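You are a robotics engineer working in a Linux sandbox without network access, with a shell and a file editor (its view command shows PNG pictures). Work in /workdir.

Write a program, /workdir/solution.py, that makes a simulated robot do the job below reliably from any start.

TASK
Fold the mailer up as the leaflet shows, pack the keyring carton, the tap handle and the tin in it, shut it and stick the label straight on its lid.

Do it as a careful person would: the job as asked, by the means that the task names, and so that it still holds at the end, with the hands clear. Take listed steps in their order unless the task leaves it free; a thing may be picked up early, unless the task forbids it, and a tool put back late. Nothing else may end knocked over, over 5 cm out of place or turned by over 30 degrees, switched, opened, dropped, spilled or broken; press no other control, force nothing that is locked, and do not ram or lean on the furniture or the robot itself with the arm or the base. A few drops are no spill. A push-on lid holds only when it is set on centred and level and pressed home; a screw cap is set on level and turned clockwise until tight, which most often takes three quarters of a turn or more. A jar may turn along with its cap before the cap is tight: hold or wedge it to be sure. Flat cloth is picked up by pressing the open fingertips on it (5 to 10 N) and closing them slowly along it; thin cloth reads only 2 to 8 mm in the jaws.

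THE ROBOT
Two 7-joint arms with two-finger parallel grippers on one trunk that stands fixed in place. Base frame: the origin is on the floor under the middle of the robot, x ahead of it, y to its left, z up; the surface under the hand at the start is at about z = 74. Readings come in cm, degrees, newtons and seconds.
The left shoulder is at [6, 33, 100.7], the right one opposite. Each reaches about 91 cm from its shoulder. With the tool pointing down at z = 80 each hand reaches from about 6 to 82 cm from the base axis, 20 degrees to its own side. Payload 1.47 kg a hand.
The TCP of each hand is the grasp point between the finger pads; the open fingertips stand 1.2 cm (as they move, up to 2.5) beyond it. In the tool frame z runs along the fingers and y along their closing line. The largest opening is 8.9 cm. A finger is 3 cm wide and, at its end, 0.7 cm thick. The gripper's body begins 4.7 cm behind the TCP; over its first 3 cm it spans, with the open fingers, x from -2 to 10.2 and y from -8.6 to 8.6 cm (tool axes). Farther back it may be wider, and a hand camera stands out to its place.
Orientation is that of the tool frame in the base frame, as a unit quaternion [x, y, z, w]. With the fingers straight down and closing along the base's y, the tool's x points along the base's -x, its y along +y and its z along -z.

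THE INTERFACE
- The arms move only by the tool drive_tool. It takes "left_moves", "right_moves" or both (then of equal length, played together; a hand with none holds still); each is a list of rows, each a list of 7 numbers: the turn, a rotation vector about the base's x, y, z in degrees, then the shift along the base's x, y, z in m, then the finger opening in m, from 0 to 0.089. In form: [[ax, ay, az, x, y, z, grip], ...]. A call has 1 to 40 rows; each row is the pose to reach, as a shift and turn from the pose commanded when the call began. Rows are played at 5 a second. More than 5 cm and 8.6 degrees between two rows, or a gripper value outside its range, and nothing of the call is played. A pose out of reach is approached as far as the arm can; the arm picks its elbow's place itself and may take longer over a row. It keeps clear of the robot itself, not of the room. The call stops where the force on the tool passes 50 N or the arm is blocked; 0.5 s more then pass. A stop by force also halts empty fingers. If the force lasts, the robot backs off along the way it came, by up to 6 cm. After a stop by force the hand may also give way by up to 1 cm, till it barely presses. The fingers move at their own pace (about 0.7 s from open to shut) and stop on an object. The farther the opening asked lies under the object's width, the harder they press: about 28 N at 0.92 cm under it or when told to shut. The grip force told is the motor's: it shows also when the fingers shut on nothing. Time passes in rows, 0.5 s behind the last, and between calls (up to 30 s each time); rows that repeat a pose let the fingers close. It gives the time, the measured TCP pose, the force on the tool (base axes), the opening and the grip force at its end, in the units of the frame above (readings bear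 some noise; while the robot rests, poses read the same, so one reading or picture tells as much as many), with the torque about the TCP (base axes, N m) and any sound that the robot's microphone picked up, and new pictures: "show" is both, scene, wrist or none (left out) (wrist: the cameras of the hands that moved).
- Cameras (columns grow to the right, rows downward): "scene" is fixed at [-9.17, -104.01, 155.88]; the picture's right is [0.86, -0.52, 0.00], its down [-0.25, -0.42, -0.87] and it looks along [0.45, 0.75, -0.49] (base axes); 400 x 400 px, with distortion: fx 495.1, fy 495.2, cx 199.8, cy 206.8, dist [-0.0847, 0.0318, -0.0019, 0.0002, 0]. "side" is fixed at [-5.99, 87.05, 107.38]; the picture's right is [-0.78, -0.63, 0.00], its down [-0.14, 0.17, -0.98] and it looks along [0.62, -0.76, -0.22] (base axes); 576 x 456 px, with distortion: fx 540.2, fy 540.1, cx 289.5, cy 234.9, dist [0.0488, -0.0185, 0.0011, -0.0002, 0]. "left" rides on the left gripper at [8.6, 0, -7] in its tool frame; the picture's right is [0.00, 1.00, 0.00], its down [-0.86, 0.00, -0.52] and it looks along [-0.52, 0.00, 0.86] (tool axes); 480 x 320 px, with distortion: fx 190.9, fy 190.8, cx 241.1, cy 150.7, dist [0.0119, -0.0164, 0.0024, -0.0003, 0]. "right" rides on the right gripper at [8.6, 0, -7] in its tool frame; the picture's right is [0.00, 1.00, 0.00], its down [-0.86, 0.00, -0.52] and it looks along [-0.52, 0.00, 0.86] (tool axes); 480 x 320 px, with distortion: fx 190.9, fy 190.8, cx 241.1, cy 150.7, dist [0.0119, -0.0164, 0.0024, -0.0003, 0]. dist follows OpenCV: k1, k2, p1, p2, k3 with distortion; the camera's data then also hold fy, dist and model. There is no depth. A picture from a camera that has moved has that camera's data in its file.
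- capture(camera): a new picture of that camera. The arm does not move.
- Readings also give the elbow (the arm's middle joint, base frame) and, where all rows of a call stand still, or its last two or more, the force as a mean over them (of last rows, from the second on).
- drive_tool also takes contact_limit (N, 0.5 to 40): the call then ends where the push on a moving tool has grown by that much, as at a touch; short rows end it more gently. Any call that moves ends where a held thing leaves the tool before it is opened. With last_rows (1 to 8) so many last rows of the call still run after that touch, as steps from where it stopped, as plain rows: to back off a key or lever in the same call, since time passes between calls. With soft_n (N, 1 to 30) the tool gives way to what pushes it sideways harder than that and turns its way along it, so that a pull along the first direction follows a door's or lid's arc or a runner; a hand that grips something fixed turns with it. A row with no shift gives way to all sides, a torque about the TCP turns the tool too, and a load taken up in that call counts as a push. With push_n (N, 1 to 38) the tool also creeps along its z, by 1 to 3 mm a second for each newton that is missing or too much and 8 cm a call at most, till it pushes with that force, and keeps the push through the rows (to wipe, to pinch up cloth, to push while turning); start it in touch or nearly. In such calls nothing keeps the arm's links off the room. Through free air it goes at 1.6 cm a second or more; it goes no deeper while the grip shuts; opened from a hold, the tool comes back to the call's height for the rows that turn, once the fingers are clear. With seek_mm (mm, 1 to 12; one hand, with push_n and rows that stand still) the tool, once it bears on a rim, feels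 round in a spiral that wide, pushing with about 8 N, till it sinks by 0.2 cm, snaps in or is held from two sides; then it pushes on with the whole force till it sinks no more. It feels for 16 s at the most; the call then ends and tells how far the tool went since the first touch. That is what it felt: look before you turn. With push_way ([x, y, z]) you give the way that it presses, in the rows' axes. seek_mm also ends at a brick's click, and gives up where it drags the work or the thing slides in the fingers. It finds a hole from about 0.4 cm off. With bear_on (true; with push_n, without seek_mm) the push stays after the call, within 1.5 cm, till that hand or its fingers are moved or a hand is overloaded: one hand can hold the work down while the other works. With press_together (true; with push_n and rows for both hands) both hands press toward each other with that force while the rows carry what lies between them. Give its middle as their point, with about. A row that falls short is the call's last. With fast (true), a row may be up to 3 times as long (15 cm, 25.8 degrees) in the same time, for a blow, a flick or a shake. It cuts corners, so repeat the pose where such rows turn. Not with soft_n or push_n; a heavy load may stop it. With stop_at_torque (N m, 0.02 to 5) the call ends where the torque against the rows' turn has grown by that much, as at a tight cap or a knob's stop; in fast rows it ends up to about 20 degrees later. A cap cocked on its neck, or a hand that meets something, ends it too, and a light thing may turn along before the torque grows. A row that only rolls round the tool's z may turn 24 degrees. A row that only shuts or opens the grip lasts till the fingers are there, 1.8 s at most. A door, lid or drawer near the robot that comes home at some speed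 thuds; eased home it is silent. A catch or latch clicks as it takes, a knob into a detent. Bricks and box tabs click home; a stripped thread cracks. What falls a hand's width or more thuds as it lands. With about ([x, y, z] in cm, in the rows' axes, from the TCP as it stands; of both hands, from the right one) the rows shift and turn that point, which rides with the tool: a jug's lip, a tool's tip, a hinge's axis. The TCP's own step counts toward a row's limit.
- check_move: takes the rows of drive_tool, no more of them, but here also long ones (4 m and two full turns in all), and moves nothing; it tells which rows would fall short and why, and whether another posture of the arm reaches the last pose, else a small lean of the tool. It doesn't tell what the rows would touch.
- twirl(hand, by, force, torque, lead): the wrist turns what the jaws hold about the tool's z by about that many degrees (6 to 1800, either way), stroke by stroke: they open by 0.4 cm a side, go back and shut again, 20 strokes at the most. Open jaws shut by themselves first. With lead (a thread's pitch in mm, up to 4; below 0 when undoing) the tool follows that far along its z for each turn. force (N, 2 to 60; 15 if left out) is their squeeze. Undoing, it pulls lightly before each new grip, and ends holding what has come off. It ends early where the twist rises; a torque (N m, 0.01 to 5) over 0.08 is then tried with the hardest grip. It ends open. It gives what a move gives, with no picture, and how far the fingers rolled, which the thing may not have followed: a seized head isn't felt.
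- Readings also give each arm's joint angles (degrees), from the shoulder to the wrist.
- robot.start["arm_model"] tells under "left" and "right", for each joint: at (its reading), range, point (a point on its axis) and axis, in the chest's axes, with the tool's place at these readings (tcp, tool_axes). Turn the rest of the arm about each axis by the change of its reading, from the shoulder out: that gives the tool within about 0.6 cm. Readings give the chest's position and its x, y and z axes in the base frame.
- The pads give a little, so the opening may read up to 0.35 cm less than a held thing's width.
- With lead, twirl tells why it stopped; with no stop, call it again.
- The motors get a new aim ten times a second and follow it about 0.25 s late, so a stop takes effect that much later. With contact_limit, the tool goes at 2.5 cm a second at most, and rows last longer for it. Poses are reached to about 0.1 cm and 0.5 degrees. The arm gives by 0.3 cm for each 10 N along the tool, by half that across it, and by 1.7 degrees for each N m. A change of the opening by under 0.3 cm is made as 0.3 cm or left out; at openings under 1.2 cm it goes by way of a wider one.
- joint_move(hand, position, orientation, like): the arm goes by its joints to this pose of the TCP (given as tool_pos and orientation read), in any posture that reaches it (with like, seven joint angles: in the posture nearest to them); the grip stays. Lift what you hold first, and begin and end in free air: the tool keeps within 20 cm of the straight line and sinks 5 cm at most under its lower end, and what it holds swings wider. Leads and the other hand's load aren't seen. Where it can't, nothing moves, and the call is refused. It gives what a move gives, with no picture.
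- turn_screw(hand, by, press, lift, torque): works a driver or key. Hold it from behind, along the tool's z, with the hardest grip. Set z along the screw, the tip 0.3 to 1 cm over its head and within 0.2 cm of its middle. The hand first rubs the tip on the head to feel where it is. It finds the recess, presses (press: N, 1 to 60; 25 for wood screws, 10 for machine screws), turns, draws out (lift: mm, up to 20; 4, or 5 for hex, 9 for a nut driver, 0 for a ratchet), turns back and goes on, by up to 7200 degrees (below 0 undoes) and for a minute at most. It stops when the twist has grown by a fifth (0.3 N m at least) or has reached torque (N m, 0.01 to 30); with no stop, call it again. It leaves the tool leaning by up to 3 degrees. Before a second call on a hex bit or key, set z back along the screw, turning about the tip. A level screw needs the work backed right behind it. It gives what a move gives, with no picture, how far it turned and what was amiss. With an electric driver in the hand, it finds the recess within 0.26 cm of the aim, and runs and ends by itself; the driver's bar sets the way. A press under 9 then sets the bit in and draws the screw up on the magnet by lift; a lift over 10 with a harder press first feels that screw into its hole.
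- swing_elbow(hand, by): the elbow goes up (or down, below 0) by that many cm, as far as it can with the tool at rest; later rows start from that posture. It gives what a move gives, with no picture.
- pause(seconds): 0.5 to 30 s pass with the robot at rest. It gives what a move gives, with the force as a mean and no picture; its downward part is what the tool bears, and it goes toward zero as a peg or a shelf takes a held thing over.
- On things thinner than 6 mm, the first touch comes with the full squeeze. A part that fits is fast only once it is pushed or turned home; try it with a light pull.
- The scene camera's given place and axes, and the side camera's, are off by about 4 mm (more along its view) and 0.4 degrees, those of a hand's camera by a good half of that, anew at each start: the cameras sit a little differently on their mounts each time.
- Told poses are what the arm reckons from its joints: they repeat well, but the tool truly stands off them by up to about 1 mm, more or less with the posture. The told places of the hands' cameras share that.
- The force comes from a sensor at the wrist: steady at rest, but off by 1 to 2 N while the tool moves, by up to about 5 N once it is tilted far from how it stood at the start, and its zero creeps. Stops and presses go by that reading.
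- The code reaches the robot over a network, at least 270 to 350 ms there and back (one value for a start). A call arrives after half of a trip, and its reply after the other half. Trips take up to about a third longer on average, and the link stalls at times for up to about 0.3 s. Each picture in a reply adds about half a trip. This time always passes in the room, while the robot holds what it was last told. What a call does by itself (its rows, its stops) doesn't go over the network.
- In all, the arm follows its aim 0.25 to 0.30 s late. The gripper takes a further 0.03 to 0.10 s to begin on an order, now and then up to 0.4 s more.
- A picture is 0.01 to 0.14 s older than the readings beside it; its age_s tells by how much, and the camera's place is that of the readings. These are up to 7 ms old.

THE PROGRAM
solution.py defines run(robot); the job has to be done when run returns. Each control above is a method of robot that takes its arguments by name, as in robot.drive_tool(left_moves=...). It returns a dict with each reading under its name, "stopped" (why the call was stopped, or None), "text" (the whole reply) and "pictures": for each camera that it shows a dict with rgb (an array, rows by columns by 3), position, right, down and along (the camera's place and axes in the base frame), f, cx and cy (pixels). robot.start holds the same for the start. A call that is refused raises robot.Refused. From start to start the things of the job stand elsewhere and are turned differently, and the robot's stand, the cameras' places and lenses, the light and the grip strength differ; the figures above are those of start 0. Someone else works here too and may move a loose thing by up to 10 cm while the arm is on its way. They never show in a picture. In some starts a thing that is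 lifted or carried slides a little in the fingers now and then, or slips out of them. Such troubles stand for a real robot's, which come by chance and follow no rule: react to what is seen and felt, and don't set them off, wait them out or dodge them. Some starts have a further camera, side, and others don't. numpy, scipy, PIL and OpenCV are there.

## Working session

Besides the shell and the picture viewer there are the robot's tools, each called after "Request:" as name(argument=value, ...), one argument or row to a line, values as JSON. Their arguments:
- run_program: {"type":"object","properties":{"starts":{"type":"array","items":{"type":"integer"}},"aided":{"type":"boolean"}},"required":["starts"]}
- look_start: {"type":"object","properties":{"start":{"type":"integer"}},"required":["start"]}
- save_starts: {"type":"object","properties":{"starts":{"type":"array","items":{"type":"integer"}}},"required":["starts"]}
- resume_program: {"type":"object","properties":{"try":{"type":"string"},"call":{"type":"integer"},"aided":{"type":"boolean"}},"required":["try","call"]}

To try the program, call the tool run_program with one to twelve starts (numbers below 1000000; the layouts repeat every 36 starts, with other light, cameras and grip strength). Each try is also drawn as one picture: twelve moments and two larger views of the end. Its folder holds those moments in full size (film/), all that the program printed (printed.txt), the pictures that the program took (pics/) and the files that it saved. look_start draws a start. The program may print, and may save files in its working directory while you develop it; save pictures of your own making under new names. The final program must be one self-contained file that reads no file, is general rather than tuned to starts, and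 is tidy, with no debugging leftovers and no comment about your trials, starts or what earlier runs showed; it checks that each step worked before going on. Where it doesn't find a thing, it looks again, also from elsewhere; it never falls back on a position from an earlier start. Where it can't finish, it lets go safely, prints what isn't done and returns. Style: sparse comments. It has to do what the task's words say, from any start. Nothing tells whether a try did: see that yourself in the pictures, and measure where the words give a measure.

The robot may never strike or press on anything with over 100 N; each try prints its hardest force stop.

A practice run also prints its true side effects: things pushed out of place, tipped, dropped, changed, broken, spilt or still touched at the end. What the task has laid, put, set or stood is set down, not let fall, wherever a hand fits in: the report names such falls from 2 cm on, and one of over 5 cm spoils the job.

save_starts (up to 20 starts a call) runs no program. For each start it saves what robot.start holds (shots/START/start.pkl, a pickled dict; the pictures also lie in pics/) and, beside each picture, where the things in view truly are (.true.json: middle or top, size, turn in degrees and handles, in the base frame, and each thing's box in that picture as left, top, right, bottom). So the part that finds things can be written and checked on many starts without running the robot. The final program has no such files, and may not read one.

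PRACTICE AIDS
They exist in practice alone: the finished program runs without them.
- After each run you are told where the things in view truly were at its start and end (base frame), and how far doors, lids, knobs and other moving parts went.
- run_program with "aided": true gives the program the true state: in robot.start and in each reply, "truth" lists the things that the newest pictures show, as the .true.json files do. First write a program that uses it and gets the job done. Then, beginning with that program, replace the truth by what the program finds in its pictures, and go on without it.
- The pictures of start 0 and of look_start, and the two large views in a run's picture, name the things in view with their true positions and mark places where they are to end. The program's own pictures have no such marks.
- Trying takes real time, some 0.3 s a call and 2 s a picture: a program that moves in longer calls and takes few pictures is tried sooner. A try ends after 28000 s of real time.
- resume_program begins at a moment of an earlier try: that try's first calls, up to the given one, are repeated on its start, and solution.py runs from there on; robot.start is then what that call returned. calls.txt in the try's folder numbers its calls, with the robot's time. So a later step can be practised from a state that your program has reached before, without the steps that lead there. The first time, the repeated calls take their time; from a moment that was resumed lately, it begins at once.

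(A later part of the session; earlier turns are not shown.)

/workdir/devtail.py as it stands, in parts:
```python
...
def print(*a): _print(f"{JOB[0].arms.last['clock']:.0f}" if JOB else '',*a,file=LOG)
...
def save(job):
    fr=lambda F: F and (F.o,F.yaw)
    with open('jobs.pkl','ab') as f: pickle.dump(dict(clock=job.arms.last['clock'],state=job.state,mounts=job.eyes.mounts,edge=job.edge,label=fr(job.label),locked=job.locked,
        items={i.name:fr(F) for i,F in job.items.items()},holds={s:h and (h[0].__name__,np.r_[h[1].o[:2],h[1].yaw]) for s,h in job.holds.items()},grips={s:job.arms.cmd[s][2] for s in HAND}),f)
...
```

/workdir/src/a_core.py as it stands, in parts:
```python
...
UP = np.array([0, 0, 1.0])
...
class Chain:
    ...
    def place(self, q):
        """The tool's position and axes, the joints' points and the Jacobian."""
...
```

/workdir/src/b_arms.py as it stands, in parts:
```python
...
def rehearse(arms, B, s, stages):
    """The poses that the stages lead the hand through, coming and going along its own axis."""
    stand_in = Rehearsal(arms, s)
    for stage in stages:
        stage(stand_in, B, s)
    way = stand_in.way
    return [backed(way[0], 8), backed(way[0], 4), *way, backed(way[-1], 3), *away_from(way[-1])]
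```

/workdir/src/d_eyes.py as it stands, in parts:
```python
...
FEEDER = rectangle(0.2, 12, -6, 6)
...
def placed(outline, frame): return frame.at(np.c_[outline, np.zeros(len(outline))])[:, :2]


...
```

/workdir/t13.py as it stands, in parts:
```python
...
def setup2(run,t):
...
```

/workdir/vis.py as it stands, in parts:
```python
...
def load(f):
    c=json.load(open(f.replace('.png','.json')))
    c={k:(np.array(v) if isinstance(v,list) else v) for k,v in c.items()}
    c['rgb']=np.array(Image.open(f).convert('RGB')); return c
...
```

```bash
cd /workdir; cat src/f_layout.py; sed -n 1,230p src/g_job.py
```

```text
from e_moves import *


ROOM, ABOUT = Plan((10, -70), (100, 140), 0.5), Plan((-35, -55), (90, 110), 0.5)
PIVOT = 3.5


def carried(points, poses):
    """The points of a thing at each of the poses (x, y, yaw)."""
    c, s = cos(poses[..., 2:]), sin(poses[..., 2:])
    u, v = np.array(points, float).T
    return np.stack([poses[..., :1] + c * u - s * v, poses[..., 1:2] + s * u + c * v], -1)


def seen_from(poses, points):
    """The points in the frames of the poses."""
    c, s = cos(poses[..., 2:]), sin(poses[..., 2:])
    x, y = points[:, 0] - poses[..., :1], points[:, 1] - poses[..., 1:2]
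    return np.stack([c * x + s * y, c * y - s * x], -1)


def apart(a, b): return norm(np.r_[a[:2] - b[:2], 0.28 * wrap(a[2] - b[2])])
def lack(value, least): return np.maximum(least - value, 0)
def grid(*axes): return np.stack(np.meshgrid(*axes, indexing='ij'), -1).reshape(-1, len(axes)).astype(float)


class Layout:
    """Plans where the blank is folded, how it gets there and where the items wait meanwhile."""

    def __init__(self, arms, edge, label, leaflet):
        self.edge, self.leaflet = edge, leaflet
        self.fixed = np.minimum(ROOM.gaps([placed(FEEDER, label)]), leaflet)
        self.feeder = np.concatenate([placed(rim(outline, 1.5)[0], label) for outline in (FEEDER, LABEL)])
        points = np.concatenate([rim(outline, 2)[0] for outline in BLANK])
        self.blank = points[ABOUT.read(ABOUT.gaps(BLANK), points) > -1.2]
        self.tall, self.low = {}, {}
        for lead in HAND:
            points = self.hand_points(arms, lead)
            self.tall[lead] = ABOUT.distances(ABOUT.marked(points[points[:, 2] < LABEL_Z + 0.5]))
            self.low[lead] = np.minimum(ABOUT.distances(ABOUT.marked(points[points[:, 2] < TABLE + 2.6])),
                                        ABOUT.gaps(BLANK + [rectangle(-5, 15, -22, 22)]))

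    def hand_points(self, arms, lead):
        """Where the hands pass while folding, if the hand lead raises the back wall."""
        stages = [(lift_front, lead), (lift_back, lead), (fold_back, lead)]
        stages += [(stage, s) for s in HAND for stage in (hold_side, fold_back_ear, fold_front_ear, lift_side)]
        points = []
        for stage, s in stages:
            for p, R, grip in rehearse(arms, Box(np.zeros(3 + len(CREASES))), s, [stage]):
                for part in hand_solids(grip):
                    points.append(p + R.apply(np.linspace(part[:, None], part[None], 4).reshape(-1, 3)))
        return np.concatenate(points)

    def faults(self, poses, lead, spare):
        """By how much the blank's poses (x, y, yaw) lack the room for the folding, with that much to spare."""
        rests = carried(mirrored([(-5.15, 9.33), (-4.3, 19.5), (-2.7, 25.5)]), poses)[..., 0].min(1) - self.edge
        front = carried([(-13.5, 2 * lead), (-13.5, 6 * lead)], poses)[..., 0] - self.edge
        gaps = [rests, ROOM.read(self.fixed, carried(self.blank, poses)).min(1), poses[:, 0] - 38.5, 55.5 - poses[:, 0],
                ABOUT.read(self.tall[lead], seen_from(poses, self.feeder)).min(1),
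                2 * (65.8 - norm(carried([(21.2, 9.9 * lead)], poses)[:, 0] - SHOULDER[lead]))]
        astride = np.minimum(lack(front.min(1), 1 + spare), lack(-front.max(1), 1 + spare))
        return sum(lack(gap, spare) for gap in gaps) + 0.5 * astride + 0.3 * lack(25, np.abs(wrap(poses[:, 2])))

    def work_places(self, now, items):
        """Poses for the folding, each with the hand that is to raise the back wall; the best first."""
        poses = np.r_[[now], grid(range(40, 55), np.arange(-9, 25, 1.5), range(-25, 26, 5))]
        x, y, yaw = poses.T
        usual = 0.025 * (x - 46) ** 2 + 0.01 * (y - 2) ** 2 + 0.004 * wrap(yaw) ** 2 + 1.5 * (np.arange(len(poses)) > 0)
        costs = []
        for lead in HAND:
            crowded = sum(ABOUT.read(self.low[lead], seen_from(poses, self.outline(item, F))).min(1) < 1.5 for item, F in items.items())
            costs.append(4 * self.faults(poses, lead, 1.5) + 0.7 * self.faults(poses, lead, 3.5) + usual + 0.7 * crowded)
        sides, places = np.unravel_index(np.argsort(costs, axis=None)[:200], np.shape(costs))
        return [(costs[side][k], poses[k], list(HAND)[side]) for side, k in zip(sides, places)]

    def outline(self, item, F): return placed(rim(item.outline, 0.7)[0], F)

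    def route(self, now, goal, items):
        """The blank's poses on its way: to a free spot, round there, and on to the goal; as poses of the pivot."""
        start, end = (np.r_[carried([(PIVOT, 0)], pose)[0], pose[2]] for pose in (now, goal))
        short, routes = wrap(end[2] - start[2]), []
        for turn in (short, short - np.copysign(360, short))[:1 + (abs(short) > 60)]:
            end = np.r_[end[:2], start[2] + turn]
            routes.append(np.linspace(start, end, 37))
            for spot in grid(range(42, 72, 3), range(-15, 28, 3)):
                for early, late in ((0, 1), (1, 1), (0, 0)):
                    a, b = np.r_[spot, start[2] + early * turn], np.r_[spot, start[2] + late * turn]
                    legs = (start, a, b, end) if early != late else (start, (start + a) / 2, a, end)
                    routes.append(np.r_[[start], np.concatenate([np.linspace(p, q, 13)[1:] for p, q in zip(legs, legs[1:])])])
        routes = np.array(routes)
        points, steps = carried(self.blank - [PIVOT, 0], routes), norm(np.diff(routes, axis=1) * [1, 1, 0.25])
        faults = lack(ROOM.read(self.fixed, points).min(2), 2) ** 2 + lack(routes[..., 0], self.edge + 6)
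        faults += lack(76, np.maximum(*(norm(routes[..., :2] - shoulder) for shoulder in SHOULDER.values())))
        crowded = sum(ROOM.read(ROOM.gaps([placed(item.outline, F)]), points).min((1, 2)) < 1 for item, F in items.items())
        return routes[np.argmin((faults[:, 1:] * steps).sum(1) * 3 + steps.sum(1) + 8 * crowded)]

    def next_drag(self, now, goal, lead, route, items):
        """(item, spot) of the next item to be drawn out of the way or nearer to the left arm, or None."""
        def blank(poses): return ROOM.gaps([placed(outline, Frame(pose[:2], pose[2])) for pose in poses for outline in BLANK])
        swept = blank([np.r_[carried([(-PIVOT, 0)], pose)[0], pose[2]] for pose in route])
        taken = np.minimum(swept, ABOUT.read(self.low[lead], seen_from(goal[None], ROOM.points(0)[..., :2].reshape(-1, 2))).reshape(ROOM.shape))
        spots, moves, lying = grid(np.arange(28, 70, 1.5), np.arange(12, 56, 1.5)), [], blank([now])
        for item, F in items.items():
            others = ROOM.gaps([placed(other.outline, G) for other, G in items.items() if other is not item])
            shape = self.outline(item, F) - F.o[:2]

            def faults(at, spare):
                points = at[..., None, :] + shape
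                return (3 * lack(ROOM.read(taken, points).min(-1), 1 + spare) + lack(ROOM.read(others, points).min(-1), 2.3 + spare)
                        + 2 * lack(ROOM.read(self.leaflet, at), 8 + spare) + lack(64 - 2 * spare, norm(at - SHOULDER[1]))
                        + spare * 0.3 * lack(norm(at - SHOULDER[1]), 36))
            need = faults(F.o[:2], 0)
            gaps = ROOM.read(np.minimum(others, lying), np.linspace(F.o[:2], spots, 16)[..., None, :] + shape).min(2)
            left = faults(spots, 1.2) + lack(spots[:, 0] + shape[:, 0].min(), self.edge + 2) * 3 + 2 * lack(gaps.min(0), min(gaps[0, 0] - 0.4, 1))
            best = np.argmin(left + 0.03 * norm(spots - F.o[:2]))
            moves.append((need, left[best], F.o[1], item, spots[best]))
        wanted = [move for move in moves if move[0] > 0.3]
        clean = [move for move in wanted if move[1] < 0.3] or [move for move in wanted if move[1] < move[0] - 1]
        return max(clean, key=lambda move: move[2])[3:] if clean else None
from f_layout import *


def tip_of(pose): return pose[0] + pose[1].apply([0, 0, tip_length(pose[2])])
def turned(pose, like): return Frame((0, 0), 0, 0).tip(tip_of(pose), like[1], like[2])


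def overhead(s, point, h=20):
    """A pose from which the hand's camera sees the point, past the fingers."""
    away = point[:2] - SHOULDER[s]
    return backed(Frame(point, bearing(away) / 2, point[2]).tip([0, 0, 0], tool(s, 0, 90, ramp(norm(away), 52, 78, 0, 32))), h)


class Job:
    def __init__(self, robot):
        self.arms = Arms(robot)
        self.eyes = Eyes(self.arms)
        self.state, self.items, self.label, self.edge = None, {}, None, None
        self.holds, self.locked, self.folding = dict.fromkeys(HAND), set(), False

    @property
    def box(self): return Box(self.state)

    # Moving

    def home(self, s):
        if not self.folding:
            return np.array([52, 26 * s, TABLE + 38]), tool(s, 38, 90), 0
        p, R, grip = Frame(self.state[:2], np.clip(wrap(self.state[2]), -25, 25)).tip([-8, 20 * s, 23], tool(s, 40, 45))
        return np.r_[max(p[0], 35), p[1:]], R, grip

    def travel(self, s, way):
        x, y, _ = self.arms.cmd[s][0]
        self.arms.prepare(s, way, np.array([np.clip(x, 35, 50), s * max(s * y, 24), TABLE + 36]))

    def ready(self, s, B, *stages):
        """Turns the hand where it stands, in a posture that suits the stages."""
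        way = rehearse(self.arms, B, s, stages)
        first = turned(self.arms.cmd[s], way[0])
        self.travel(s, [first, *between(first, way[0]), *way])
        return way[0]

    def begin(self, s, B, *stages):
        self.arms.go(s, [self.ready(s, B, *stages)])

    def move(self, s, pose):
        return self.attempt(self.travel, s, [pose])

    def go_home(self, s):
        self.travel(s, [self.home(s)])

    def finish(self, s):
        self.arms.go(s, away_from(self.arms.cmd[s]))
        self.go_home(s)

    def work(self, s, *stages, frame=None):
        B = frame or self.box
        self.begin(s, B, *stages)
        for stage in stages:
            stage(self.arms, B, s)
        self.finish(s)

    def room_for(self, s, *stages, frame=None):
        return min(self.arms.room(s, rehearse(self.arms, frame or self.box, s, stages)), 10)

    def handy_work(self, stage, frame):
        self.work(max((-1, 1), key=lambda s: self.room_for(s, stage, frame=frame)), stage, frame=frame)

    def hold(self, s, holder):
        """Has hand s hold the mailer, and frees the other. A half-raised lid would tip the blank if both let go."""
        for _ in range(3):
            B = self.box
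            if self.holds[s]:
                held, at = self.holds[s]
                if held is holder and norm(at.o - B.o) < 1.3 and abs(at.yaw - B.yaw) < 5:
                    return
                if held is hold_base and holder is hold_side:
                    self.hold(-s, hold_side)
                else:
                    self.let_go(s)
            if self.holds[-s] and holder is not hold_side:
                self.let_go(-s)
            self.begin(s, B, holder)
            holder(self.arms, B, s)
            self.holds[s] = holder, B
            if self.holds[-s]:
                self.let_go(-s)
            self.look({'front': 90} if holder is hold_front else {})
        raise Trouble("the mailer doesn't stay where it is held")

    def let_go(self, s):
        A, self.holds[s] = self.arms, None
        if norm(tip_of(A.cmd[s]) - tip_of(self.home(s))) > 6 and A.cmd[s][0][2] < TABLE + 30:
            if A.cmd[s][2] < A.opening(s) - 0.1:
                A.go(s, [A.shifted(s, 0, min(A.opening(s) + 2.5, 8.9))], dwell=2)
            A.go(s, [A.shifted(s, 1.5 * UP), *away_from(A.shifted(s, 1.5 * UP))])
        self.go_home(s)

    def free_hands(self):
        self.arms.loaded = False
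        for s in sorted(HAND, key=lambda s: bool(self.holds[s])):
            for _ in range(3):
                try:
                    self.let_go(s)
                    break
                except Trouble as trouble:
                    print(f'Drawing back: {trouble}')

    def attempt(self, action, *arguments):
        try:
            action(*arguments)
            return True
        except (Trouble, self.arms.robot.Refused) as trouble:
            print(f'Trouble: {trouble}')
            self.free_hands()
            return False

    # Looking

    def survey(self):
        A, E = self.arms, self.eyes
        for x, y in ((52, 24), (42, 36), (60, 20)):
            for s in sorted(HAND, key=lambda s: s * A.cmd[s][0][1]):
                self.move(s, (np.array([x, y * s, TABLE + 38]), tool(s, 0, 90), 0))
            views = [E.take(name) for name in HAND.values()]
            self.free_hands()
            views += [E.take(name) for name in HAND.values()]
            self.state, self.edge = E.find_blank([E.take('scene')] + views), E.table_edge(views)
            if self.state is not None:
                break
        else:
            raise Unfinished("the mailer wasn't found")
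        table = Plan((self.edge, -65), (55, 130), 0.4)
        near = Plan((self.edge, -60), (42, 70), 0.4)
        score, self.label = max((E.find_label(view, near, self.edge) for view in views[1::2]), key=lambda found: found[0])
        if score < 0.9:
            self.seek_label()
        for chain in A.chains.values():
            chain.feeder = self.label.at([4.5, 0, 0])[:2]
        for item in ITEMS:
            score, F = max((E.find_item(item, view, table, self.edge, self.state, self.label) for view in views[::2]), key=lambda found: found[0])
            self.items[item] = F
            if score < 0.7:
                self.seek(item)
        known = [placed(outline, self.box) for outline in BLANK] + [placed(item.outline, F) for item, F in self.items.items()]
        return Layout(A, self.edge, self.label, E.find_leaflet(views[0], ROOM, known))

    def lookouts(self, s, last, z):
        """Looks from over the place where a thing was last, then from elsewhere: yields each view with the area to search."""
        near = [(last.o + shift, last.o, 20, 15) for shift in ([0, 0, 0], [-7, 5 * s, 4])]
        far = [np.array([x, y * s, z]) for y in (30, 45, 12) for x in (self.edge + 12, self.edge + 30)]
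        for over, middle, height, radius in near + [(place, place, 30, 24) for place in far]:
            pose = overhead(s, over, height)
            if s * (pose[0] - self.arms.cmd[-s][0])[1] < 26:
                self.move(-s, (np.array([45, -42 * s, TABLE + 38]), tool(-s, 20, 90), 0))
            if self.move(s, pose):
                yield self.eyes.take(HAND[s]), around(middle, radius, radius / 60)

    def seek(self, item):
        for retry in range(3):
            for k, (view, plan) in enumerate(self.lookouts(1, self.items[item], TABLE)):
                score, F = self.eyes.find_item(item, view, plan, self.edge, self.state, self.label)
                if score > 0.56:
                    close = k < 2 and norm(F.o - self.items[item].o) < 6
                    self.items[item] = self.eyes.fit_item(item, view, F)[0]
                    if close or retry == 2:
                        return
                    break
        raise Unfinished(f"the {item.name} wasn't found")

    def seek_label(self):
        for retry in range(3):
            for k, (view, plan) in enumerate(self.lookouts(-1, self.label, LABEL_Z)):
                score, F = self.eyes.find_label(view, plan, self.edge)
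                if score > 0.75:
                    close = k < 2 and norm(F.o - self.label.o) < 6
                    self.label = self.eyes.fit_label(view, F)[0]
                    if close or retry == 2:
                        return
                    break
        raise Unfinished("the label wasn't found")

    def look(self, expected=None):
        """Finds how the mailer stands now; expected are the angles at which creases that were worked on should rest."""
        for rise in (0, 8, 16):
            state = self.eyes.track([self.eyes.take(name) for name in HAND.values()], self.state, expected or {})
            if state is not None:
                self.state = state
                return
            self.free_hands()
            for s in HAND:
                self.move(s, backed(self.home(s), rise))
        raise Unfinished('the mailer was lost from sight')

    # Making room

    def slide(self, poses, z, spots, force):
        """Takes a thing through the poses (x, y, yaw) by pressing on it; spots tells where, for each hand."""
        lengths = np.cumsum(np.r_[0, norm(np.diff(poses, axis=0) * [1, 1, 0.25]) + 1e-6])
        marks = lengths[-1] * (1 - cos(np.linspace(0, 180, min(int(lengths[-1] / 0.9) + 8, 40)))) / 2
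        poses = np.stack([np.interp(marks, lengths, part) for part in poses.T], 1)
        paths = {s: np.c_[carried([spot], poses)[:, 0], np.full(len(poses), z)] for s, spot in spots.items()}
        for s in paths:
            self.begin(s, None, lambda A, *_: slide(A, paths, force))
        slide(self.arms, paths, force)

    def drag(self, item, spot):
        F = self.items[item]
        self.slide(np.array([[*F.o[:2], 0], [*spot, 0]]), TABLE + item.thick, {1: (0, 0)}, 7)
        self.items[item] = Frame(spot, F.yaw)
        self.arms.go(1, away_from(self.arms.cmd[1]))

    def shove(self, route):
        """Slides the blank along the route, as far as one stroke goes. The fingers slip, so they go farther than it."""
        way = route - route[0]
        more = 1.35 + 0.5 / max(apart(route[0], route[-1]), 1)
        stroke = route[0] + more * way[np.minimum.accumulate((np.abs(way[:, 2]) <= 52) & (norm(way[:, :2]) <= 18))]
        across = ray(90 - (stroke[0, 2] + stroke[-1, 2]) / 2)
        self.slide(stroke, TABLE + CARD, {s: 10 * s * across for s in HAND}, 22)
        for s in HAND:
            self.finish(s)

    def room_at(self, pose, lead):
        """The room of the arms in the most awkward stages, if the blank lies at the pose; it creeps away as it is worked on."""
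        B = Box(np.r_[pose + [0.7, 0, 0], np.zeros(len(CREASES))])
        stages = (lead, lift_back), (lead, lift_front), (-1, hold_side), (-1, fold_back_ear), (1, fold_back_ear), (1, fold_wing)
        return min(self.room_for(s, stage, frame=B) for s, stage in stages)

    def work_place(self, layout):
        """The pose for the folding, the hand that is to lead, and the arms' room there."""
```

```bash
cd /workdir; sed -n 231,500p src/g_job.py
```

```text
        tried, best = [], (np.inf,)
        for cost, pose, lead in layout.work_places(self.state[:3], self.items):
            if cost < best[0] and len(tried) < 12 and all(apart(pose, other) > 2 or lead != s for other, s in tried):
                tried.append((pose, lead))
                room = self.room_at(pose, lead)
                best = min(best, (cost + 0.5 * np.clip(9 - room, 0, 20), pose, lead, room), key=lambda choice: choice[0])
        return best[1:]

    def make_room(self):
        """Brings the blank and the items to where the folding can be done; returns the hand that is to lead."""
        layout = self.survey()
        goal, lead, room = self.work_place(layout)
        drags, nudges, fresh, there = 0, 0, None, False
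        for _ in range(36):
            now = self.state[:3].copy()
            if not there and apart(now, goal) < 5:
                faults = layout.faults(np.array([now, goal]), lead, 0.8)
                there = nudges > 3 or (faults[0] < faults[1] + 0.1 and self.room_at(now, lead) > min(room, 7) - 2)
            goal = now if there else goal
            route = layout.route(now, goal, self.items)
            drag = layout.next_drag(now, goal, lead, route, self.items) if drags < 9 else None
            if drag:
                if fresh is drag[0]:
                    drags += 1
                    self.attempt(self.drag, *drag)
                fresh = drag[0]
                self.seek(fresh)
            elif there:
                self.state[2] = wrap(self.state[2])
                return lead
            else:
                fresh, nudges = None, nudges + (apart(now, goal) < 5)
                self.free_hands()
                self.attempt(self.shove, route)
                self.find_blank()
        raise Unfinished("the mailer couldn't be brought within reach")

    def find_blank(self):
        state = self.eyes.find_blank([self.eyes.take(name) for name in HAND.values()])
        if state is None:
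            self.survey()
        else:
            self.state = state

    # Folding

    def held_work(self, s, holder, stage):
        self.hold(-s, holder)
        self.work(s, stage)

    def bend(self, s, holder, stage, expected):
        self.attempt(self.held_work, s, holder, stage)
        self.look(expected)

    def settle(self, wants):
        """Works on the first lack that wants() tells of, until there is none; it asks for less as tries go on."""
        tries = Counter()
        while lacks := [want for want in wants() if self.box.angles[want[0]] < want[1] * (1 - 0.07 * tries[want[:2]])]:
            crease, least, action, *arguments = lacks[0]
            tries[crease, least] += 1
            if tries[crease, least] > 4:
                raise Unfinished(f"the crease {crease} doesn't stay bent")
            action(*arguments)

    def wall_wants(self, lead):
        """In their order: (crease, least angle, what to do about it)."""
        angles, bend = self.box.angles, self.bend
        if angles['back'] < 45:
            yield 'front', 19, bend, lead, hold_base, lift_front, {'front': 31}
        if angles['outer', -lead] < 25:
            yield 'back', 16, bend, lead, hold_base, lift_back, {'back': 25}
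            if max(angles['back ear', s] for s in HAND) < 45:
                yield 'back', 83, bend, lead, hold_side, fold_back, {'back': 95, ('back ear', 1): -30, ('back ear', -1): -30}
            for s in (lead, -lead):
                yield ('back ear', s), 76, bend, s, hold_side, fold_back_ear, {('back ear', s): 90, 'back': 75}
            yield 'back', 84, bend, -lead, hold_side, square_back, {'back': 92}
            yield 'front', 58, bend, -lead, hold_side, fold_front, {'front': 72}
        for s in (-lead, lead):
            if angles['outer', s] < 25:
                yield ('front ear', s), 78, bend, s, hold_front, fold_front_ear, {('front ear', s): 92}
            if s not in self.locked:
                yield ('inner', s), np.inf, self.side, s

    def lock_side(self, s):
        self.hold(-s, hold_front)
        outer, roll = side_bends(self.box, s)
        rise = [right_side] if outer > 25 and roll > 75 else [roll_side] if side_raised(self.box, s) else [lift_side, roll_side]
        self.work(s, *rise, close_side, seat_side)

    def side(self, s):
        """The tab clicks into its slot; without that hold the side springs back."""
        self.arms.heard, stood = '', self.box.angles['outer', s] > 84
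        self.attempt(self.lock_side, s)
        if 'click' not in self.arms.heard:
            self.look({('outer', s): 50, ('top', s): 55, ('inner', s): 48})
            if not stood or self.box.angles['outer', s] < 84:
                return
        self.locked.add(s)
        for name, angle in (('outer', 90), ('top', 94), ('inner', 85), ('front ear', 90), ('back ear', 90)):
            self.state[SLOT[name, s]] = angle
        self.look({'back': 90})

    def fold_tray(self):
        lead = self.make_room()
        self.folding = True
        self.free_hands()
        self.find_blank()
        self.settle(partial(self.wall_wants, lead))
        self.free_hands()

    # Packing

    def carry_in(self, item, floor):
        A, B, F = self.arms, self.box, self.items[item]
        turns = [wrap(F.yaw + a - B.yaw - item.turn) for a in (0, 180)] if item.period else [0, 30, -30, 60, -60, 90]
        others = np.array([G.o for other, G in self.items.items() if other is not item]).reshape(-1, 3)

        def stages(F): return lambda A, _, s: pick_up(A, F, s, item), partial(bring, item=item, F=F), partial(stow, item=item, floor=floor)

        def merit(F):
            near = min([9, *(norm(others - F.at([0, v, 0])).min(initial=9) for v in (-4, 4))])
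            return min(A.room(1, rehearse(A, B, 1, stages(F))), 12) - 0.02 * abs(F.yaw - B.yaw - item.turn) + near
        F = max((Frame(F.o, B.yaw + item.turn + turn) for turn in turns), key=merit)
        self.begin(1, B, *stages(F))
        try:
            pick_up(A, F, 1, item)
            bring(A, B, 1, item, F)
            stow(A, B, 1, item, floor, self.slid(item, self.items[item].yaw - F.yaw))
        except Trouble:
            if A.loaded and A.opening(1) > item.width - item.squeeze + 0.4:
                put_back(A, B, 1, item, F)
            elif (np.abs(B.local(A.cmd[1][0])[:2]) < [4, 7]).all():
                return
            raise

    def slid(self, item, turn):
        """How far the held item lies off the fingers' middle, along u and v."""
        B = self.box
        held = Frame(B.at([0, 28, 0]), B.yaw + item.turn + turn, TABLE + 2.5)
        F, found = self.eyes.fit_item(item, self.eyes.take('left'), held, 1.5)
        off = B.R.inv().apply(F.o - held.o)[:2] @ ray(item.turn) * (found > 0.55)
        if abs(off) > 1.5:
            raise Trouble(f'the {item.name} lies off centre in the fingers')
        return off * ray(item.turn)

    def pack(self):
        floor = CARD
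        for item in ITEMS:
            for _ in range(5):
                self.seek(item)
                done = self.attempt(self.carry_in, item, floor)
                self.free_hands()
                self.look()
                if done:
                    break
            else:
                raise Unfinished(f"the {item.name} couldn't be packed")
            floor += item.thick
            del self.items[item]

    # Shutting

    def close_lid(self):
        B = self.box
        if B.angles['flap'] > 88 and B.angles['lid'] > 50:
            return self.handy_work(press_lid, B)

        def stages(s): return lambda A, *_: tuck_flap(A, B, s), lambda A, *_: press_lid(A, B, -s)
        s = max((-1, 1), key=lambda s: min(self.room_for(hand, *stages(s)) for hand in HAND))
        for hand in (-s, s):
            self.begin(hand, B, *stages(s))
        tuck_flap(self.arms, B, s)
        self.finish(s)
        self.look({'lid': 63, 'flap': 106})
        if self.box.angles['flap'] < 88:
            raise Trouble('the flap is not behind the front wall')
        press_lid(self.arms, self.box, -s)
        self.finish(-s)

    def lid_wants(self):
        for s in HAND:
            yield ('wing', s), 84, self.bend, s, hold_wall, fold_wing, {('wing', s): 93}
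        s = max((-1, 1), key=lambda s: self.room_for(s, fold_flap))
        yield 'flap', 30, self.bend, s, hold_wall, fold_flap, {'flap': 44, 'lid': 3}

    def shut(self):
        self.settle(self.lid_wants)
        self.free_hands()
        self.look({name: self.box.angles[name] for name in ('lid', 'flap')})
        for _ in range(4):
            self.look({'lid': 91, 'flap': 90} if self.attempt(self.close_lid) else {'lid': 25, 'flap': 65})
            if self.box.angles['lid'] > 72:
                self.state[[SLOT['lid'], SLOT['flap']]] = 91, 90
                return
        raise Unfinished("the lid doesn't stay shut")

    # Labelling

    def label_place(self, turn=0):
        B = Frame(self.state[:2], self.state[2] + turn)
        return Frame(B.at([0.2, -1.9, 0]), B.yaw, TABLE + 7)

    def label_stages(self, swing):
        return lambda A, _, s: peel_label(A, self.label, s, swing), partial(lay_label, swing=swing), partial(leave_label, swing=swing)

    def label_grasp(self):
        """The swing of the hand about the label's corner, and the turn of the box, with which the arm can do it."""
        best = -np.inf, 0, 0
        for turn in (0, 20, 40, 60):
            for swing in (30, 15, 45, 0, 60, 75, 88):
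                room = self.room_for(-1, *self.label_stages(swing), frame=self.label_place(turn))
                best = max(best, (room, swing, turn), key=lambda choice: choice[0])
                if room >= 7:
                    return swing, turn
        return best[1:]

    def turn_box(self, turn):
        self.slide(self.state[:3] + np.linspace(0, [0, 0, 1.2 * turn], 13), TABLE + 7, {s: (0, 8 * s) for s in HAND}, 8)
        self.state[2] += turn
        for s in HAND:
            self.finish(s)

    def stick_label(self, swing):
        A, F = self.arms, self.label_place()
        stages = self.label_stages(swing)
        pin = self.ready(1, F, pin_label)
        self.begin(-1, F, *stages)
        for stage in stages[:2]:
            stage(A, F, -1)
        A.go(1, [pin])
        pin_label(A, F, 1)
        stages[2](A, F, -1)
        self.finish(-1)
        self.let_go(1)

    def put_label(self):
        for _ in range(3):
            self.seek_label()
            for _ in range(3):
                swing, turn = self.label_grasp()
                if not turn:
                    break
                self.free_hands()
                self.attempt(self.turn_box, turn)
                self.look()
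            self.attempt(self.stick_label, swing)
            self.look()
            if self.label_on_lid():
                self.attempt(self.handy_work, smooth_label, self.label_place())
                return
        raise Unfinished("the label isn't on the lid")

    def label_on_lid(self):
        goal = self.label_place()
        F, found = self.eyes.fit_label(self.eyes.take('right'), goal, (2, 1.5, 1, 0.6, 0.3, 0.3))
        return found > 0.4


def run(robot):
    job = Job(robot)
    steps = [('folding the mailer', job.fold_tray), ('packing', job.pack),
             ('shutting the lid', job.shut), ('labelling', job.put_label)]
    for k, (_, step) in enumerate(steps):
        try:
            step()
        except (Unfinished, Trouble, robot.Refused) as reason:
            job.free_hands()
            print(f"Stopped, because {reason}. Not done: {', '.join(name for name, _ in steps[k:])}.")
            return
    print('The mailer is packed, shut and labelled.')
```

```bash
cd /workdir; cat lg.sh; W=200 ./lg.sh 068 26 0 530 | head -150
```

```text
#!/bin/bash
# lg.sh RUN START [from to]: log without the item lines and joint moves
grep -v "find_item\|fit_item\|joint_move \(left\|right\) $" runs/$1_start$2/log.txt | awk -v a=${3:-0} -v b=${4:-99999} '($1+0>=a && $1+0<=b)' | sed 's/; the commanded pose.*//; s/(the readings are.*//; s/\[\] //g; s/ \[\]//g' | cut -c1-${W:-260}
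16 BLANK [50.3, 8.2, 2.2] err [-0.1, 0.0, 0.2]
16   label 1.17 @59.8,-16.4,12 off -0.1,-0.1,-1
16   label 1.41 @59.8,-16.4,12 off -0.1,-0.1,-1
16 GOAL [45.0, 16.5, -5.0] 1 room 9 edge 35.75
16 DRAG tap handle [46.0, 52.5]
30 DRAG tap handle [44.5, 52.5]
43 Trouble: there was nothing to press on
45   slide L 0,0,0 0,0,0
52 DRAG tap handle [44.5, 52.5]
70   slide L 0,0,0 -1,0,5 -1,1,8 0,-2,8 0,0,0
74 DRAG tin [67.0, 45.0]
78 DRAG tin [67.0, 45.0]
96   slide L 0,0,0 -1,0,3 -1,0,6 -1,-2,8 0,0,0
130   slide L 0,0,0 -5,4,17 -6,5,24
140   slide R 1,1,0 -7,-4,16 -9,-6,20
142   slide L 3,-7,22/3,-8,21 0,0,0
144   slide R 0,0,0
152 BLANK [44.7, 17.3, -3.1] err [-0.1, 0.0, -0.1]
160 BLANK [44.7, 17.4, -3.0] err [-0.1, 0.1, 0.0]
173   hold_base R -2,-1,1 -2,-3,10 -3,-6,24
173 LOOK @44.9,17.6,-3 q0.99
188   lift_front L 0,0,0 0,0,0 -9,0,2
188   STOP stopped in row 2 (right hand):  at 50 N  [0.0, -0.0, -0.0] [-1.0, 0.0, 2.0] [28, 41, 25, 106, 88, 14, -129]
189 Trouble: stopped in row 2 (right hand): the force on the tool passed its limit at 50 N 
191   lift_front L 0,0,0
199 LOOK @45.3,17.7,-2 q1.00 FW=2?
211   hold_base R 0,0,0 -2,-4,13 -3,-7,22
211 LOOK @45.4,17.8,-2 q0.98
237   lift_front L 0,0,0 0,0,0 -7,-1,0 -7,-1,-1 -3,-2,-2 -5,-1,-2 -4,0,-2 0,0,0
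240 LOOK @46.2,18.1,-1 q0.96 FW=31
272   lift_back L 0,0,0 -1,0,3 6,1,3 3,2,0 4,3,0 6,3,0 2,0,0 0,0,0
275 LOOK @46.0,18.1,-0 q0.96 BW=24
288   hold_side L 1,-1,0 -3,1,12 -4,1,26g7.3
288   STOP stopped in row 3 (right hand): the held thing left the tool [-0.0, 0.0, 4.0] [-1.0, -0.0, 0.0]
295 LOOK @45.9,17.9,-0 q0.93
309   hold_side R 0,0,0 -3,-2,12 -5,-4,25g7.3
314 LOOK @46.0,18.0,-0 q0.97
347   fold_back L 1,0,0 -2,2,17 0,0,-1
350 LOOK @46.1,17.9,-0 q0.91 BW=96 LBE=-37? RBE=-36
374   fold_back_ear L -1,1,0 -2,1,-1 0,1,-1
377 LOOK @46.2,17.9,-1 q0.92 BW=79 LBE=86?
393   hold_side L 0,1,0 -3,-2,15 -5,-3,25
397 LOOK @46.3,18.1,-1 q0.92
410   STOP stopped in row 3 (right hand):  at 50 N  [0.0, -1.0, 4.0] [-4.0, -0.0, 0.0] [-33, 60, 60, 109, 11, 31, -98]
412 Trouble: stopped in row 3 (right hand): the force on the tool passed its limit at 50 N 
414   fold_back_ear R -2,0,0
420 LOOK @46.2,18.0,-1 q0.97 BW=80? RBE=-37?
433   hold_side L 0,0,0 -4,-3,19 -5,-3,24
433 LOOK @46.3,18.1,-1 q0.92
440   STOP stopped in row 3 (right hand):  at 50 N  [-0.0, -1.0, 4.0] [-2.0, -0.0, 2.0] [-33, 60, 60, 108, 10, 31, -98]
442 Trouble: stopped in row 3 (right hand): the force on the tool passed its limit at 50 N 
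444   fold_back_ear R -1,0,1
452 LOOK @46.3,18.1,-1 q0.97 BW=80? RBE=-37?
466   hold_side L 0,0,0 -3,-2,15 -4,-2,23
466 LOOK @46.4,18.1,-0 q0.94
474   STOP stopped in row 3 (right hand):  at 50 N  [-0.0, -1.0, 4.0] [-2.0, -1.0, 1.0] [-33, 60, 60, 108, 11, 31, -99]
476 Trouble: stopped in row 3 (right hand): the force on the tool passed its limit at 50 N 
478   fold_back_ear R -1,-1,0
486 LOOK @46.3,18.1,-0 q0.97 BW=80? RBE=-36?
500   hold_side L 0,0,0 -4,-2,17 -4,-2,24
500 LOOK @46.4,18.1,-0 q0.93
507   STOP stopped in row 3 (right hand):  at 50 N  [-0.0, -1.0, 7.0] [-2.0, 0.0, 0.0] [-33, 59, 60, 108, 11, 32, -99]
508 Trouble: stopped in row 3 (right hand): the force on the tool passed its limit at 50 N 
510   fold_back_ear R -1,0,0
520 LOOK @46.3,18.1,-0 q0.97 BW=81? RBE=-36?
525 Stopped, because the crease ('back ear', -1) doesn't stay bent. Not done: folding the mailer, packing, shutting the lid, labelling.
```

```bash
cd /workdir; ls runs/068_start26 runs/068_start26/film; grep -n "" runs/068_start26/calls.txt | awk -F'[ :]' '{print}' | grep -n " 40[0-9]\.\| 41[0-2]\." | cut -c1-250 | head -20; sed -n 1,75p src/d_eyes.py
```

```text
runs/068_start26:
calls.txt
film
film.png
jobs.pkl
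log.txt
pics
printed.txt
shots.pkl
solution.py

runs/068_start26/film:
00_0s.png
01_43s.png
02_67s.png
03_105s.png
04_152s.png
05_202s.png
06_240s.png
07_297s.png
08_381s.png
09_456s.png
10_489s.png
11_525s.png
191:191:191 401.5 s drive_tool
192:192:192 405.7 s joint_move
193:193:193 408.0 s drive_tool
194:194:194 410.2 s drive_tool
195:195:195 411.8 s drive_tool
from c_mailer import *


def block(x, y, z): return np.array([(a, b, c) for a in x for b in y for c in z], float)


def hand_solids(opening):
    """The gripper with its camera, as the corners of convex pieces in the tool's frame."""
    half, tip = opening / 2, tip_length(opening)
    parts = [block((-2.2, 3.9), (-5.5, 5.5), (-4.5, -7.5)), block((-5.9, 3.9), (-5.5, 5.5), (-7.5, -14)),
             block((3.9, 10.4), (-2.4, 2.4), (-6.3, -13))]
    for e in (1, -1):
        knuckle = block((-1.7, 1.7), (e * (half - 0.2), e * (half + 1.5)), (tip - 4.3,))
        parts.append(np.r_[knuckle, block((-1.7, 1.7), (e * (half - 0.2), e * (half + 0.9)), (tip + 0.15,))])
        parts.append(np.r_[knuckle, block((-2.1, 2.1), (0, e * (6.2 + 0.58 * half)), (tip - 6.3, -7))])
    return parts


def robot_solids(arms):
    solids = []
    for s in HAND:
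        p, R = arms.pose(s)
        solids += [p + R.apply(part) for part in hand_solids(arms.opening(s))]
        joints = arms.chains[s].place(arms.joints(s))[2][0]
        bones = [joints[0] - 30 * UP, joints[0], joints[3], joints[5], joints[6] - R.apply([0, 0, 9]), p - R.apply([0, 0, 17])]
        for a, b, r in zip(bones, bones[1:], (7, 7, 6, 5.5, 4.5)):
            ball = np.r_[block(*[(-r, r)] * 3) * 0.65, 1.1 * r * np.eye(3), -1.1 * r * np.eye(3)]
            solids += [np.r_[a + (b - a) * t + ball, a + (b - a) * (t + 0.25) + ball] for t in (0, 0.25, 0.5, 0.75)]
    return solids


def lookup(image, pixels, outside=0.0):
    shape, pixels = pixels.shape[:-1], pixels.reshape(-1, 2).astype(np.float32)
    padded = np.r_[pixels, np.zeros((-len(pixels) % 1024, 2), np.float32)].reshape(-1, 1024, 2)
    values = cv2.remap(image, padded, None, cv2.INTER_LINEAR, borderValue=(outside,) * 4)
    return values.reshape(-1, *image.shape[2:])[:len(pixels)].reshape(shape + image.shape[2:])


class View:
    """A picture. mount is the camera's error, shared by its pictures: a shift and a turn in its own axes."""

    def __init__(self, name, picture, mount, solids):
        self.name, self.mount, self.eye = name, mount, np.array(picture['position'], float)
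        self.axes = np.array([picture[k] for k in ('right', 'down', 'along')], float)
        self.focal, self.middle = np.array([picture['f'], picture.get('fy', picture['f'])]), np.array([picture['cx'], picture['cy']]) - 0.5
        self.scale = (max(self.eye[2] - TABLE, 20) / picture['f']) ** 2
        self.lens = picture.get('dist', np.zeros(5))
        self.rgb = cv2.GaussianBlur(picture['rgb'].astype(np.float32), (0, 0), 0.6)
        r, g, b = np.moveaxis(self.rgb, -1, 0)
        self.tint = g - r
        self.green = np.clip(np.minimum(g - r, 2 * (g - b)) / (g + r + 20) / 0.1 - 0.4, 0, 1)
        self.robot = np.full(r.shape, 1e3, np.float32)
        for depth, solid in sorted(((norm(solid - self.eye).min(), solid) for solid in solids), key=lambda d: -d[0]):
            if ((solid - self.eye) @ self.axes[2]).min() > 0.8:
                cv2.fillConvexPoly(self.robot, cv2.convexHull(np.round(self.project(solid)).astype(np.int32)), float(depth))
        self.robot = cv2.erode(self.robot, np.ones((5, 5)))
        self.votes = (2 * self.green - 1) * (self.robot > 900)
        brown = cv2.morphologyEx((r - g) / (r + g + 20), cv2.MORPH_TOPHAT, np.ones((11, 11)))
        self.cuts = cv2.GaussianBlur(cv2.dilate(np.clip(brown / 0.1 - 0.5, 0, 1), np.ones((5, 5))), (0, 0), 1.2)

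    def project(self, points, change=0):
        mount = self.mount + change
        d = ((points - self.eye) @ self.axes.T - mount[:3]) @ Rot.from_rotvec(np.radians(mount[3:])).as_matrix()
        x, y = (d[..., k] / np.maximum(d[..., 2], 0.1) for k in (0, 1))
        k1, k2, p1, p2, k3 = self.lens
        r2 = np.minimum(x * x + y * y, 2.6)
        bent = 1 + r2 * (k1 + r2 * (k2 + r2 * k3))
        x, y = np.clip(x, -9, 9), np.clip(y, -9, 9)
        return np.stack([x * bent + 2 * p1 * x * y + p2 * (r2 + 2 * x * x),
                         y * bent + 2 * p2 * x * y + p1 * (r2 + 2 * y * y)], -1) * self.focal + self.middle

    def silhouette(self, faces):
        pixels, mask = np.round(16 * self.project(np.concatenate(faces))).astype(np.int32), np.zeros(self.green.shape, np.uint8)
        for face in np.split(pixels, np.cumsum([len(face) for face in faces[:-1]])):
            cv2.fillPoly(mask, [face], 1, shift=4)
```

```bash
cd /workdir; cat t13.py; grep -n "FEEDER\|LABEL" src/d_eyes.py | head; python3 - <<'E'
from PIL import Image
ims=[Image.open(f'runs/068_start26/film/{n}.png') for n in ('08_381s','09_456s','10_489s','11_525s')]
print(ims[0].size)
w,h=ims[0].size
m=Image.new('RGB',(2*w,2*h))
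for k,i in enumerate(ims): m.paste(i,((k%2)*w,(k//2)*h))
m.save('/tmp/m.png')
E
```

```text
from fake2 import *
from vt import stream
def setup(run,t):
    D=[d for d in stream(run) if isinstance(d,dict)]; d=min(D,key=lambda d:abs(d['clock']-t))
    R=Fake(int(run.split('start')[1])%36)
    for s in HAND: R.q[s]=np.reshape(d['q'][s],(1,7)); R.p[s]=(d['pose'][s][0],Rot.from_quat(d['pose'][s][1]),d['pose'][s][2])
    j=Job(R); j.arms.last=R.reply(); j.arms.cmd={s:R.p[s] for s in HAND}; j.state=d['state']; j.folding=True
    return R,j
np.set_printoptions(precision=1,suppress=True,linewidth=170)
def show(R,s): print('LR'[s<0],R.q[s][0],'elbow/j5/j6/j7',R.ch[s].place(R.q[s])[2][0][3:].round(1).tolist(),'tcp',R.p[s][0])
if __name__=='__main__':
    R,j=setup('060_start16',293); print('label',layout(16)[2].o,layout(16)[2].yaw, placed(FEEDER,layout(16)[2]))
    j.begin(-1,j.box,hold_side); hold_side(j.arms,j.box,-1); show(R,-1); show(R,1)
    R,j=setup('060_start17',789); show(R,1)
    j.begin(-1,j.box,lift_side,roll_side,close_side,seat_side); lift_side(j.arms,j.box,-1); show(R,-1)
    B=j.box;s=-1
    for a in (52,62,72,82): j.arms.go(s,[on_side(B,s,a,42)]); show(R,-1)
    print(R.ch[1].points,R.ch[1].at,R.ch[1].tcp)
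def setup2(run,t):
    R,j=setup(run,t); f=open(f'/workdir/runs/{run}/jobs.pkl','rb'); d=None
    while True:
        try: e=pickle.load(f)
        except EOFError: break
        if d is None or e['clock']<=t+1: d=e
    fr=lambda x: x and Frame(x[0],x[1],x[0][2])
    j.state,j.edge,j.label,j.locked=d['state'],d['edge'],fr(d['label']),d['locked']; j.items={i:fr(d['items'][i.name]) for i in ITEMS if i.name in d['items']}
    for c in j.arms.chains.values(): c.feeder=j.label.at([4.5,0,0])[:2]
    jm=R.joint_move
    def J(**k): r=jm(**k); print('jm',np.round(k['position']),np.round(k['like'])); return r
    R.joint_move=J
    return R,j
158:LABEL, LABEL_Z = rectangle(-2.2, 2.2, -4.45, 4.45), TABLE + 7.55
159:FEEDER = rectangle(0.2, 12, -6, 6)
356:        points = plan.points(LABEL_Z)
360:        below = view.eye + (points - view.eye) * (view.eye[2] - TABLE) / (view.eye[2] - LABEL_Z)
366:        layers = [(dark, [rectangle(2.8, 12, -6, 6)], -9, 0), (0.5 * white - 0.7 * dark * (1 - white), [LABEL], -9, 0), (-0.5 * dark, [FEEDER], 0.5, 3)]
367:        return match(plan, layers, range(-72, 73, 6), LABEL_Z)
371:        flat, outward = rim(LABEL, 0.3)
(640, 400)
```

View /tmp/m.png

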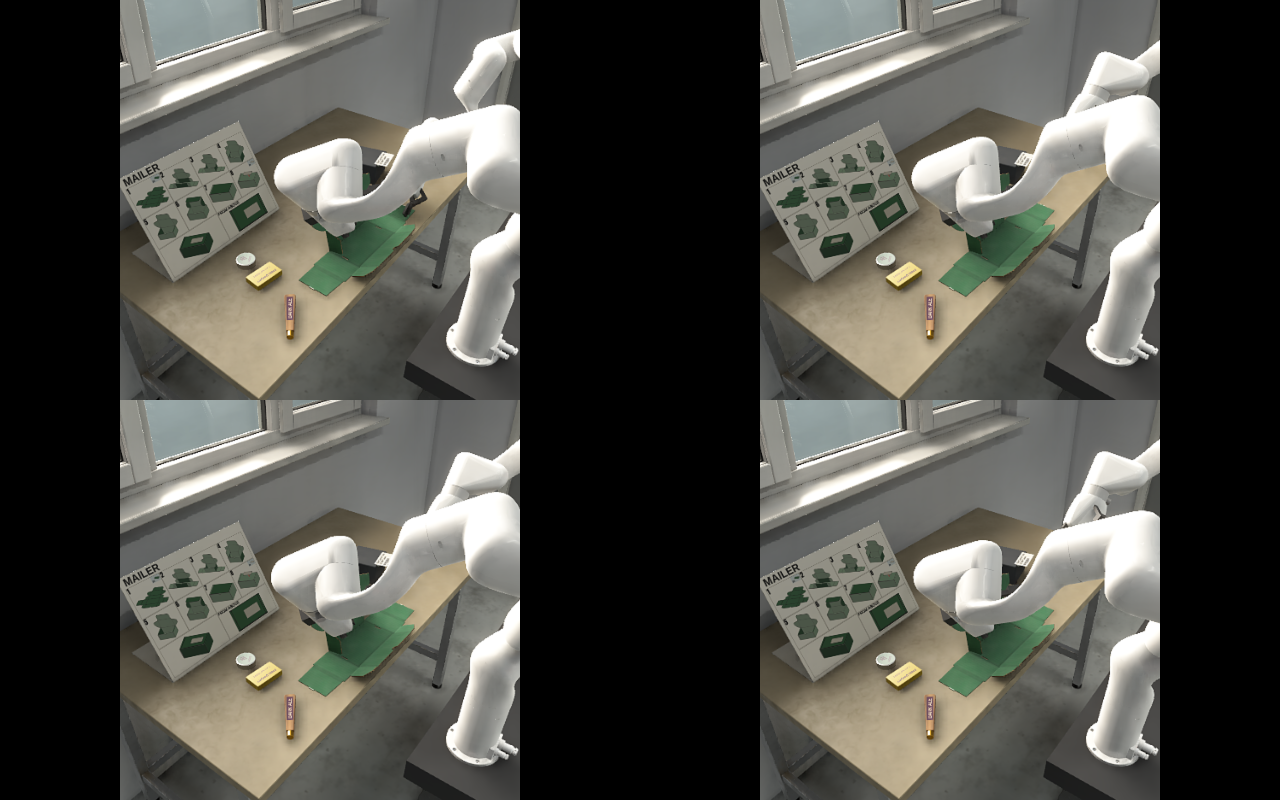

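```bash
cd /workdir; cat > /tmp/a.py <<'E'
from t13 import *
R,j=setup2('068_start26',397)
print('label',j.label.o,j.label.yaw,placed(FEEDER,j.label))
for q in ([-33,60,60,109,11,31,-98],[28, 41, 25, 106, 88, 14, -129]):
    p,M,pts,_=R.ch[-1].place(np.array([q],float)); print('tcp',p[0],'z',M[0][:,2],'x',M[0][:,0]); print(pts[0][3:])
B=j.box
way=rehearse(j.arms,B,-1,[fold_back_ear])
for w in way[:6]: print(w[0],w[1].apply(UP))
E
python3 /tmp/a.py 2>&1 | tail -30; cat shots/26/pics/*scene.true.json | python3 -c "
import json,sys
d=json.load(sys.stdin)
for t in (d if isinstance(d,list) else d.get('things',d)): print(str(t)[:260])" | grep -i "label\|feed\|disp"; grep -i "feed\|disp" runs/068_start26/printed.txt | head -3
```

```text
label [ 59.8 -16.4  81.5] 12 [[ 61.2 -22.2]
 [ 72.7 -19.8]
 [ 70.2  -8. ]
 [ 58.7 -10.5]]
tcp [56.5 -1.1 80.6] z [-0.1  0.8 -0.6] x [-0.1  0.6  0.8]
[[ 30.9 -43.7 113.1]
 [ 51.9 -21.3  96.1]
 [ 51.9 -21.3  96.1]
 [ 58.2 -13.2  89.3]]
tcp [45.1 17.5 76.9] z [ 0.   0.7 -0.7] x [0.  0.7 0.7]
[[ 25.1 -20.3 119.7]
 [ 38.2   3.4  97.4]
 [ 38.2   3.4  97.4]
 [ 44.4   6.8  87.3]]
[57.6 -6.4 84.7] [-0.1  0.8 -0.6]
[57.1 -3.2 82.4] [-0.1  0.8 -0.6]
[56.7  0.  80. ] [-0.1  0.8 -0.6]
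[56.8  3.5 77.5] [-0.1  0.8 -0.6]
[54.1  3.5 77.5] [-0.1  0.8 -0.6]
[51.5  3.6 77.5] [-0.1  0.8 -0.6]
{'name': 'label', 'centre': [59.9, -16.3, 81.6], 'size': [8.9, 4.4, 0.0], 'yaw': -77.0, 'tilt': 0, 'foot_top_z': [81.5, 81.6], 'box': [255, 152, 274, 167]}
{'name': 'label feeder', 'centre': [65.9, -15.0, 77.7], 'size': [12.0, 11.8, 7.5], 'yaw': -77.0, 'tilt': 0, 'foot_top_z': [74.0, 81.5], 'box': [225, 145, 267, 185]}
```

```bash
cd /workdir; for s in 17 16 23 25; do echo == $s; W=220 ./lg.sh 068 $s | grep -B2 "STOP.*50 N" | grep -v "^--"; done
```

```text
== 17
138   slide L 0,0,0 2,-5,14 1,-7,21
142   slide R 0,0,0 7,-1,15 12,-1,24
142   STOP stopped in row 15 (right hand):  at 50 N  [-0.0, 2.0, 3.0] [-2.0, -1.0, 2.0] [37, 23, 0, 136, -25, -2, 22]
181   slide L 0,0,0 1,-7,20 1,-7,20
185   slide R 0,0,-1 9,1,19 9,1,22
185   STOP stopped in row 18 (right hand):  at 50 N  [0.0, -0.0, 0.0] [-1.0, -0.0, 1.0] [27, 30, 9, 123, -25, 4, 18]
278   slide L -1,0,0 -5,-3,18 -6,-4,22
282   slide R 0,0,0 3,-5,16 4,-8,21
282   STOP stopped in row 14 (left hand):  at 50 N  [-0.0, -1.0, 1.0] [1.0, 0.0, 1.0] [-75, 53, 75, 136, -88, 43, 56]
326   slide L 0,0,0 -6,-4,21 -6,-3,21
330   slide R 0,0,0 3,-6,18 4,-9,23
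330   STOP stopped in row 17 (left hand):  at 50 N  [0.0, 0.0, -0.0] [1.0, 0.0, -1.0] [-76, 36, 67, 141, -79, 27, 54]
370   slide L 0,0,0 -6,-2,21 -7,-2,23
374   slide R 0,0,0 0,-7,14 1,-8,22
374   STOP stopped in row 12 (right hand):  at 50 N  [-0.0, 1.0, 3.0] [-0.0, -2.0, 2.0] [8, 49, 40, 103, -72, 22, 48]
== 16
167   slide L 0,0,0 -2,7,20 -2,8,22
170   slide R 0,0,0 -5,0,13 -10,1,24
170   STOP stopped in row 24 (right hand):  at 50 N  [0.0, 0.0, 2.0] [0.0, -0.0, 1.0] [28, 31, 11, 120, -36, 8, 32]
== 23
186 LOOK @45.4,3.3,355 q0.98
197   lift_front L 0,0,0 0,0,0
197   STOP stopped in row 8 (right hand):  at 50 N  [0.0, -0.0, -0.0] [0.0, -1.0, 2.0] [42, 26, -8, 126, 99, 37, -139]
== 25
119   slide L 0,0,0 -3,4,14 -5,8,23
123   slide R 0,-1,0 -5,-3,15 -8,-5,23
123   STOP stopped in row 28 (left hand):  at 50 N  [0.0, 1.0, 0.0] [1.0, -1.0, 0.0] [-52, 32, 65, 144, -96, 19, 67]
```

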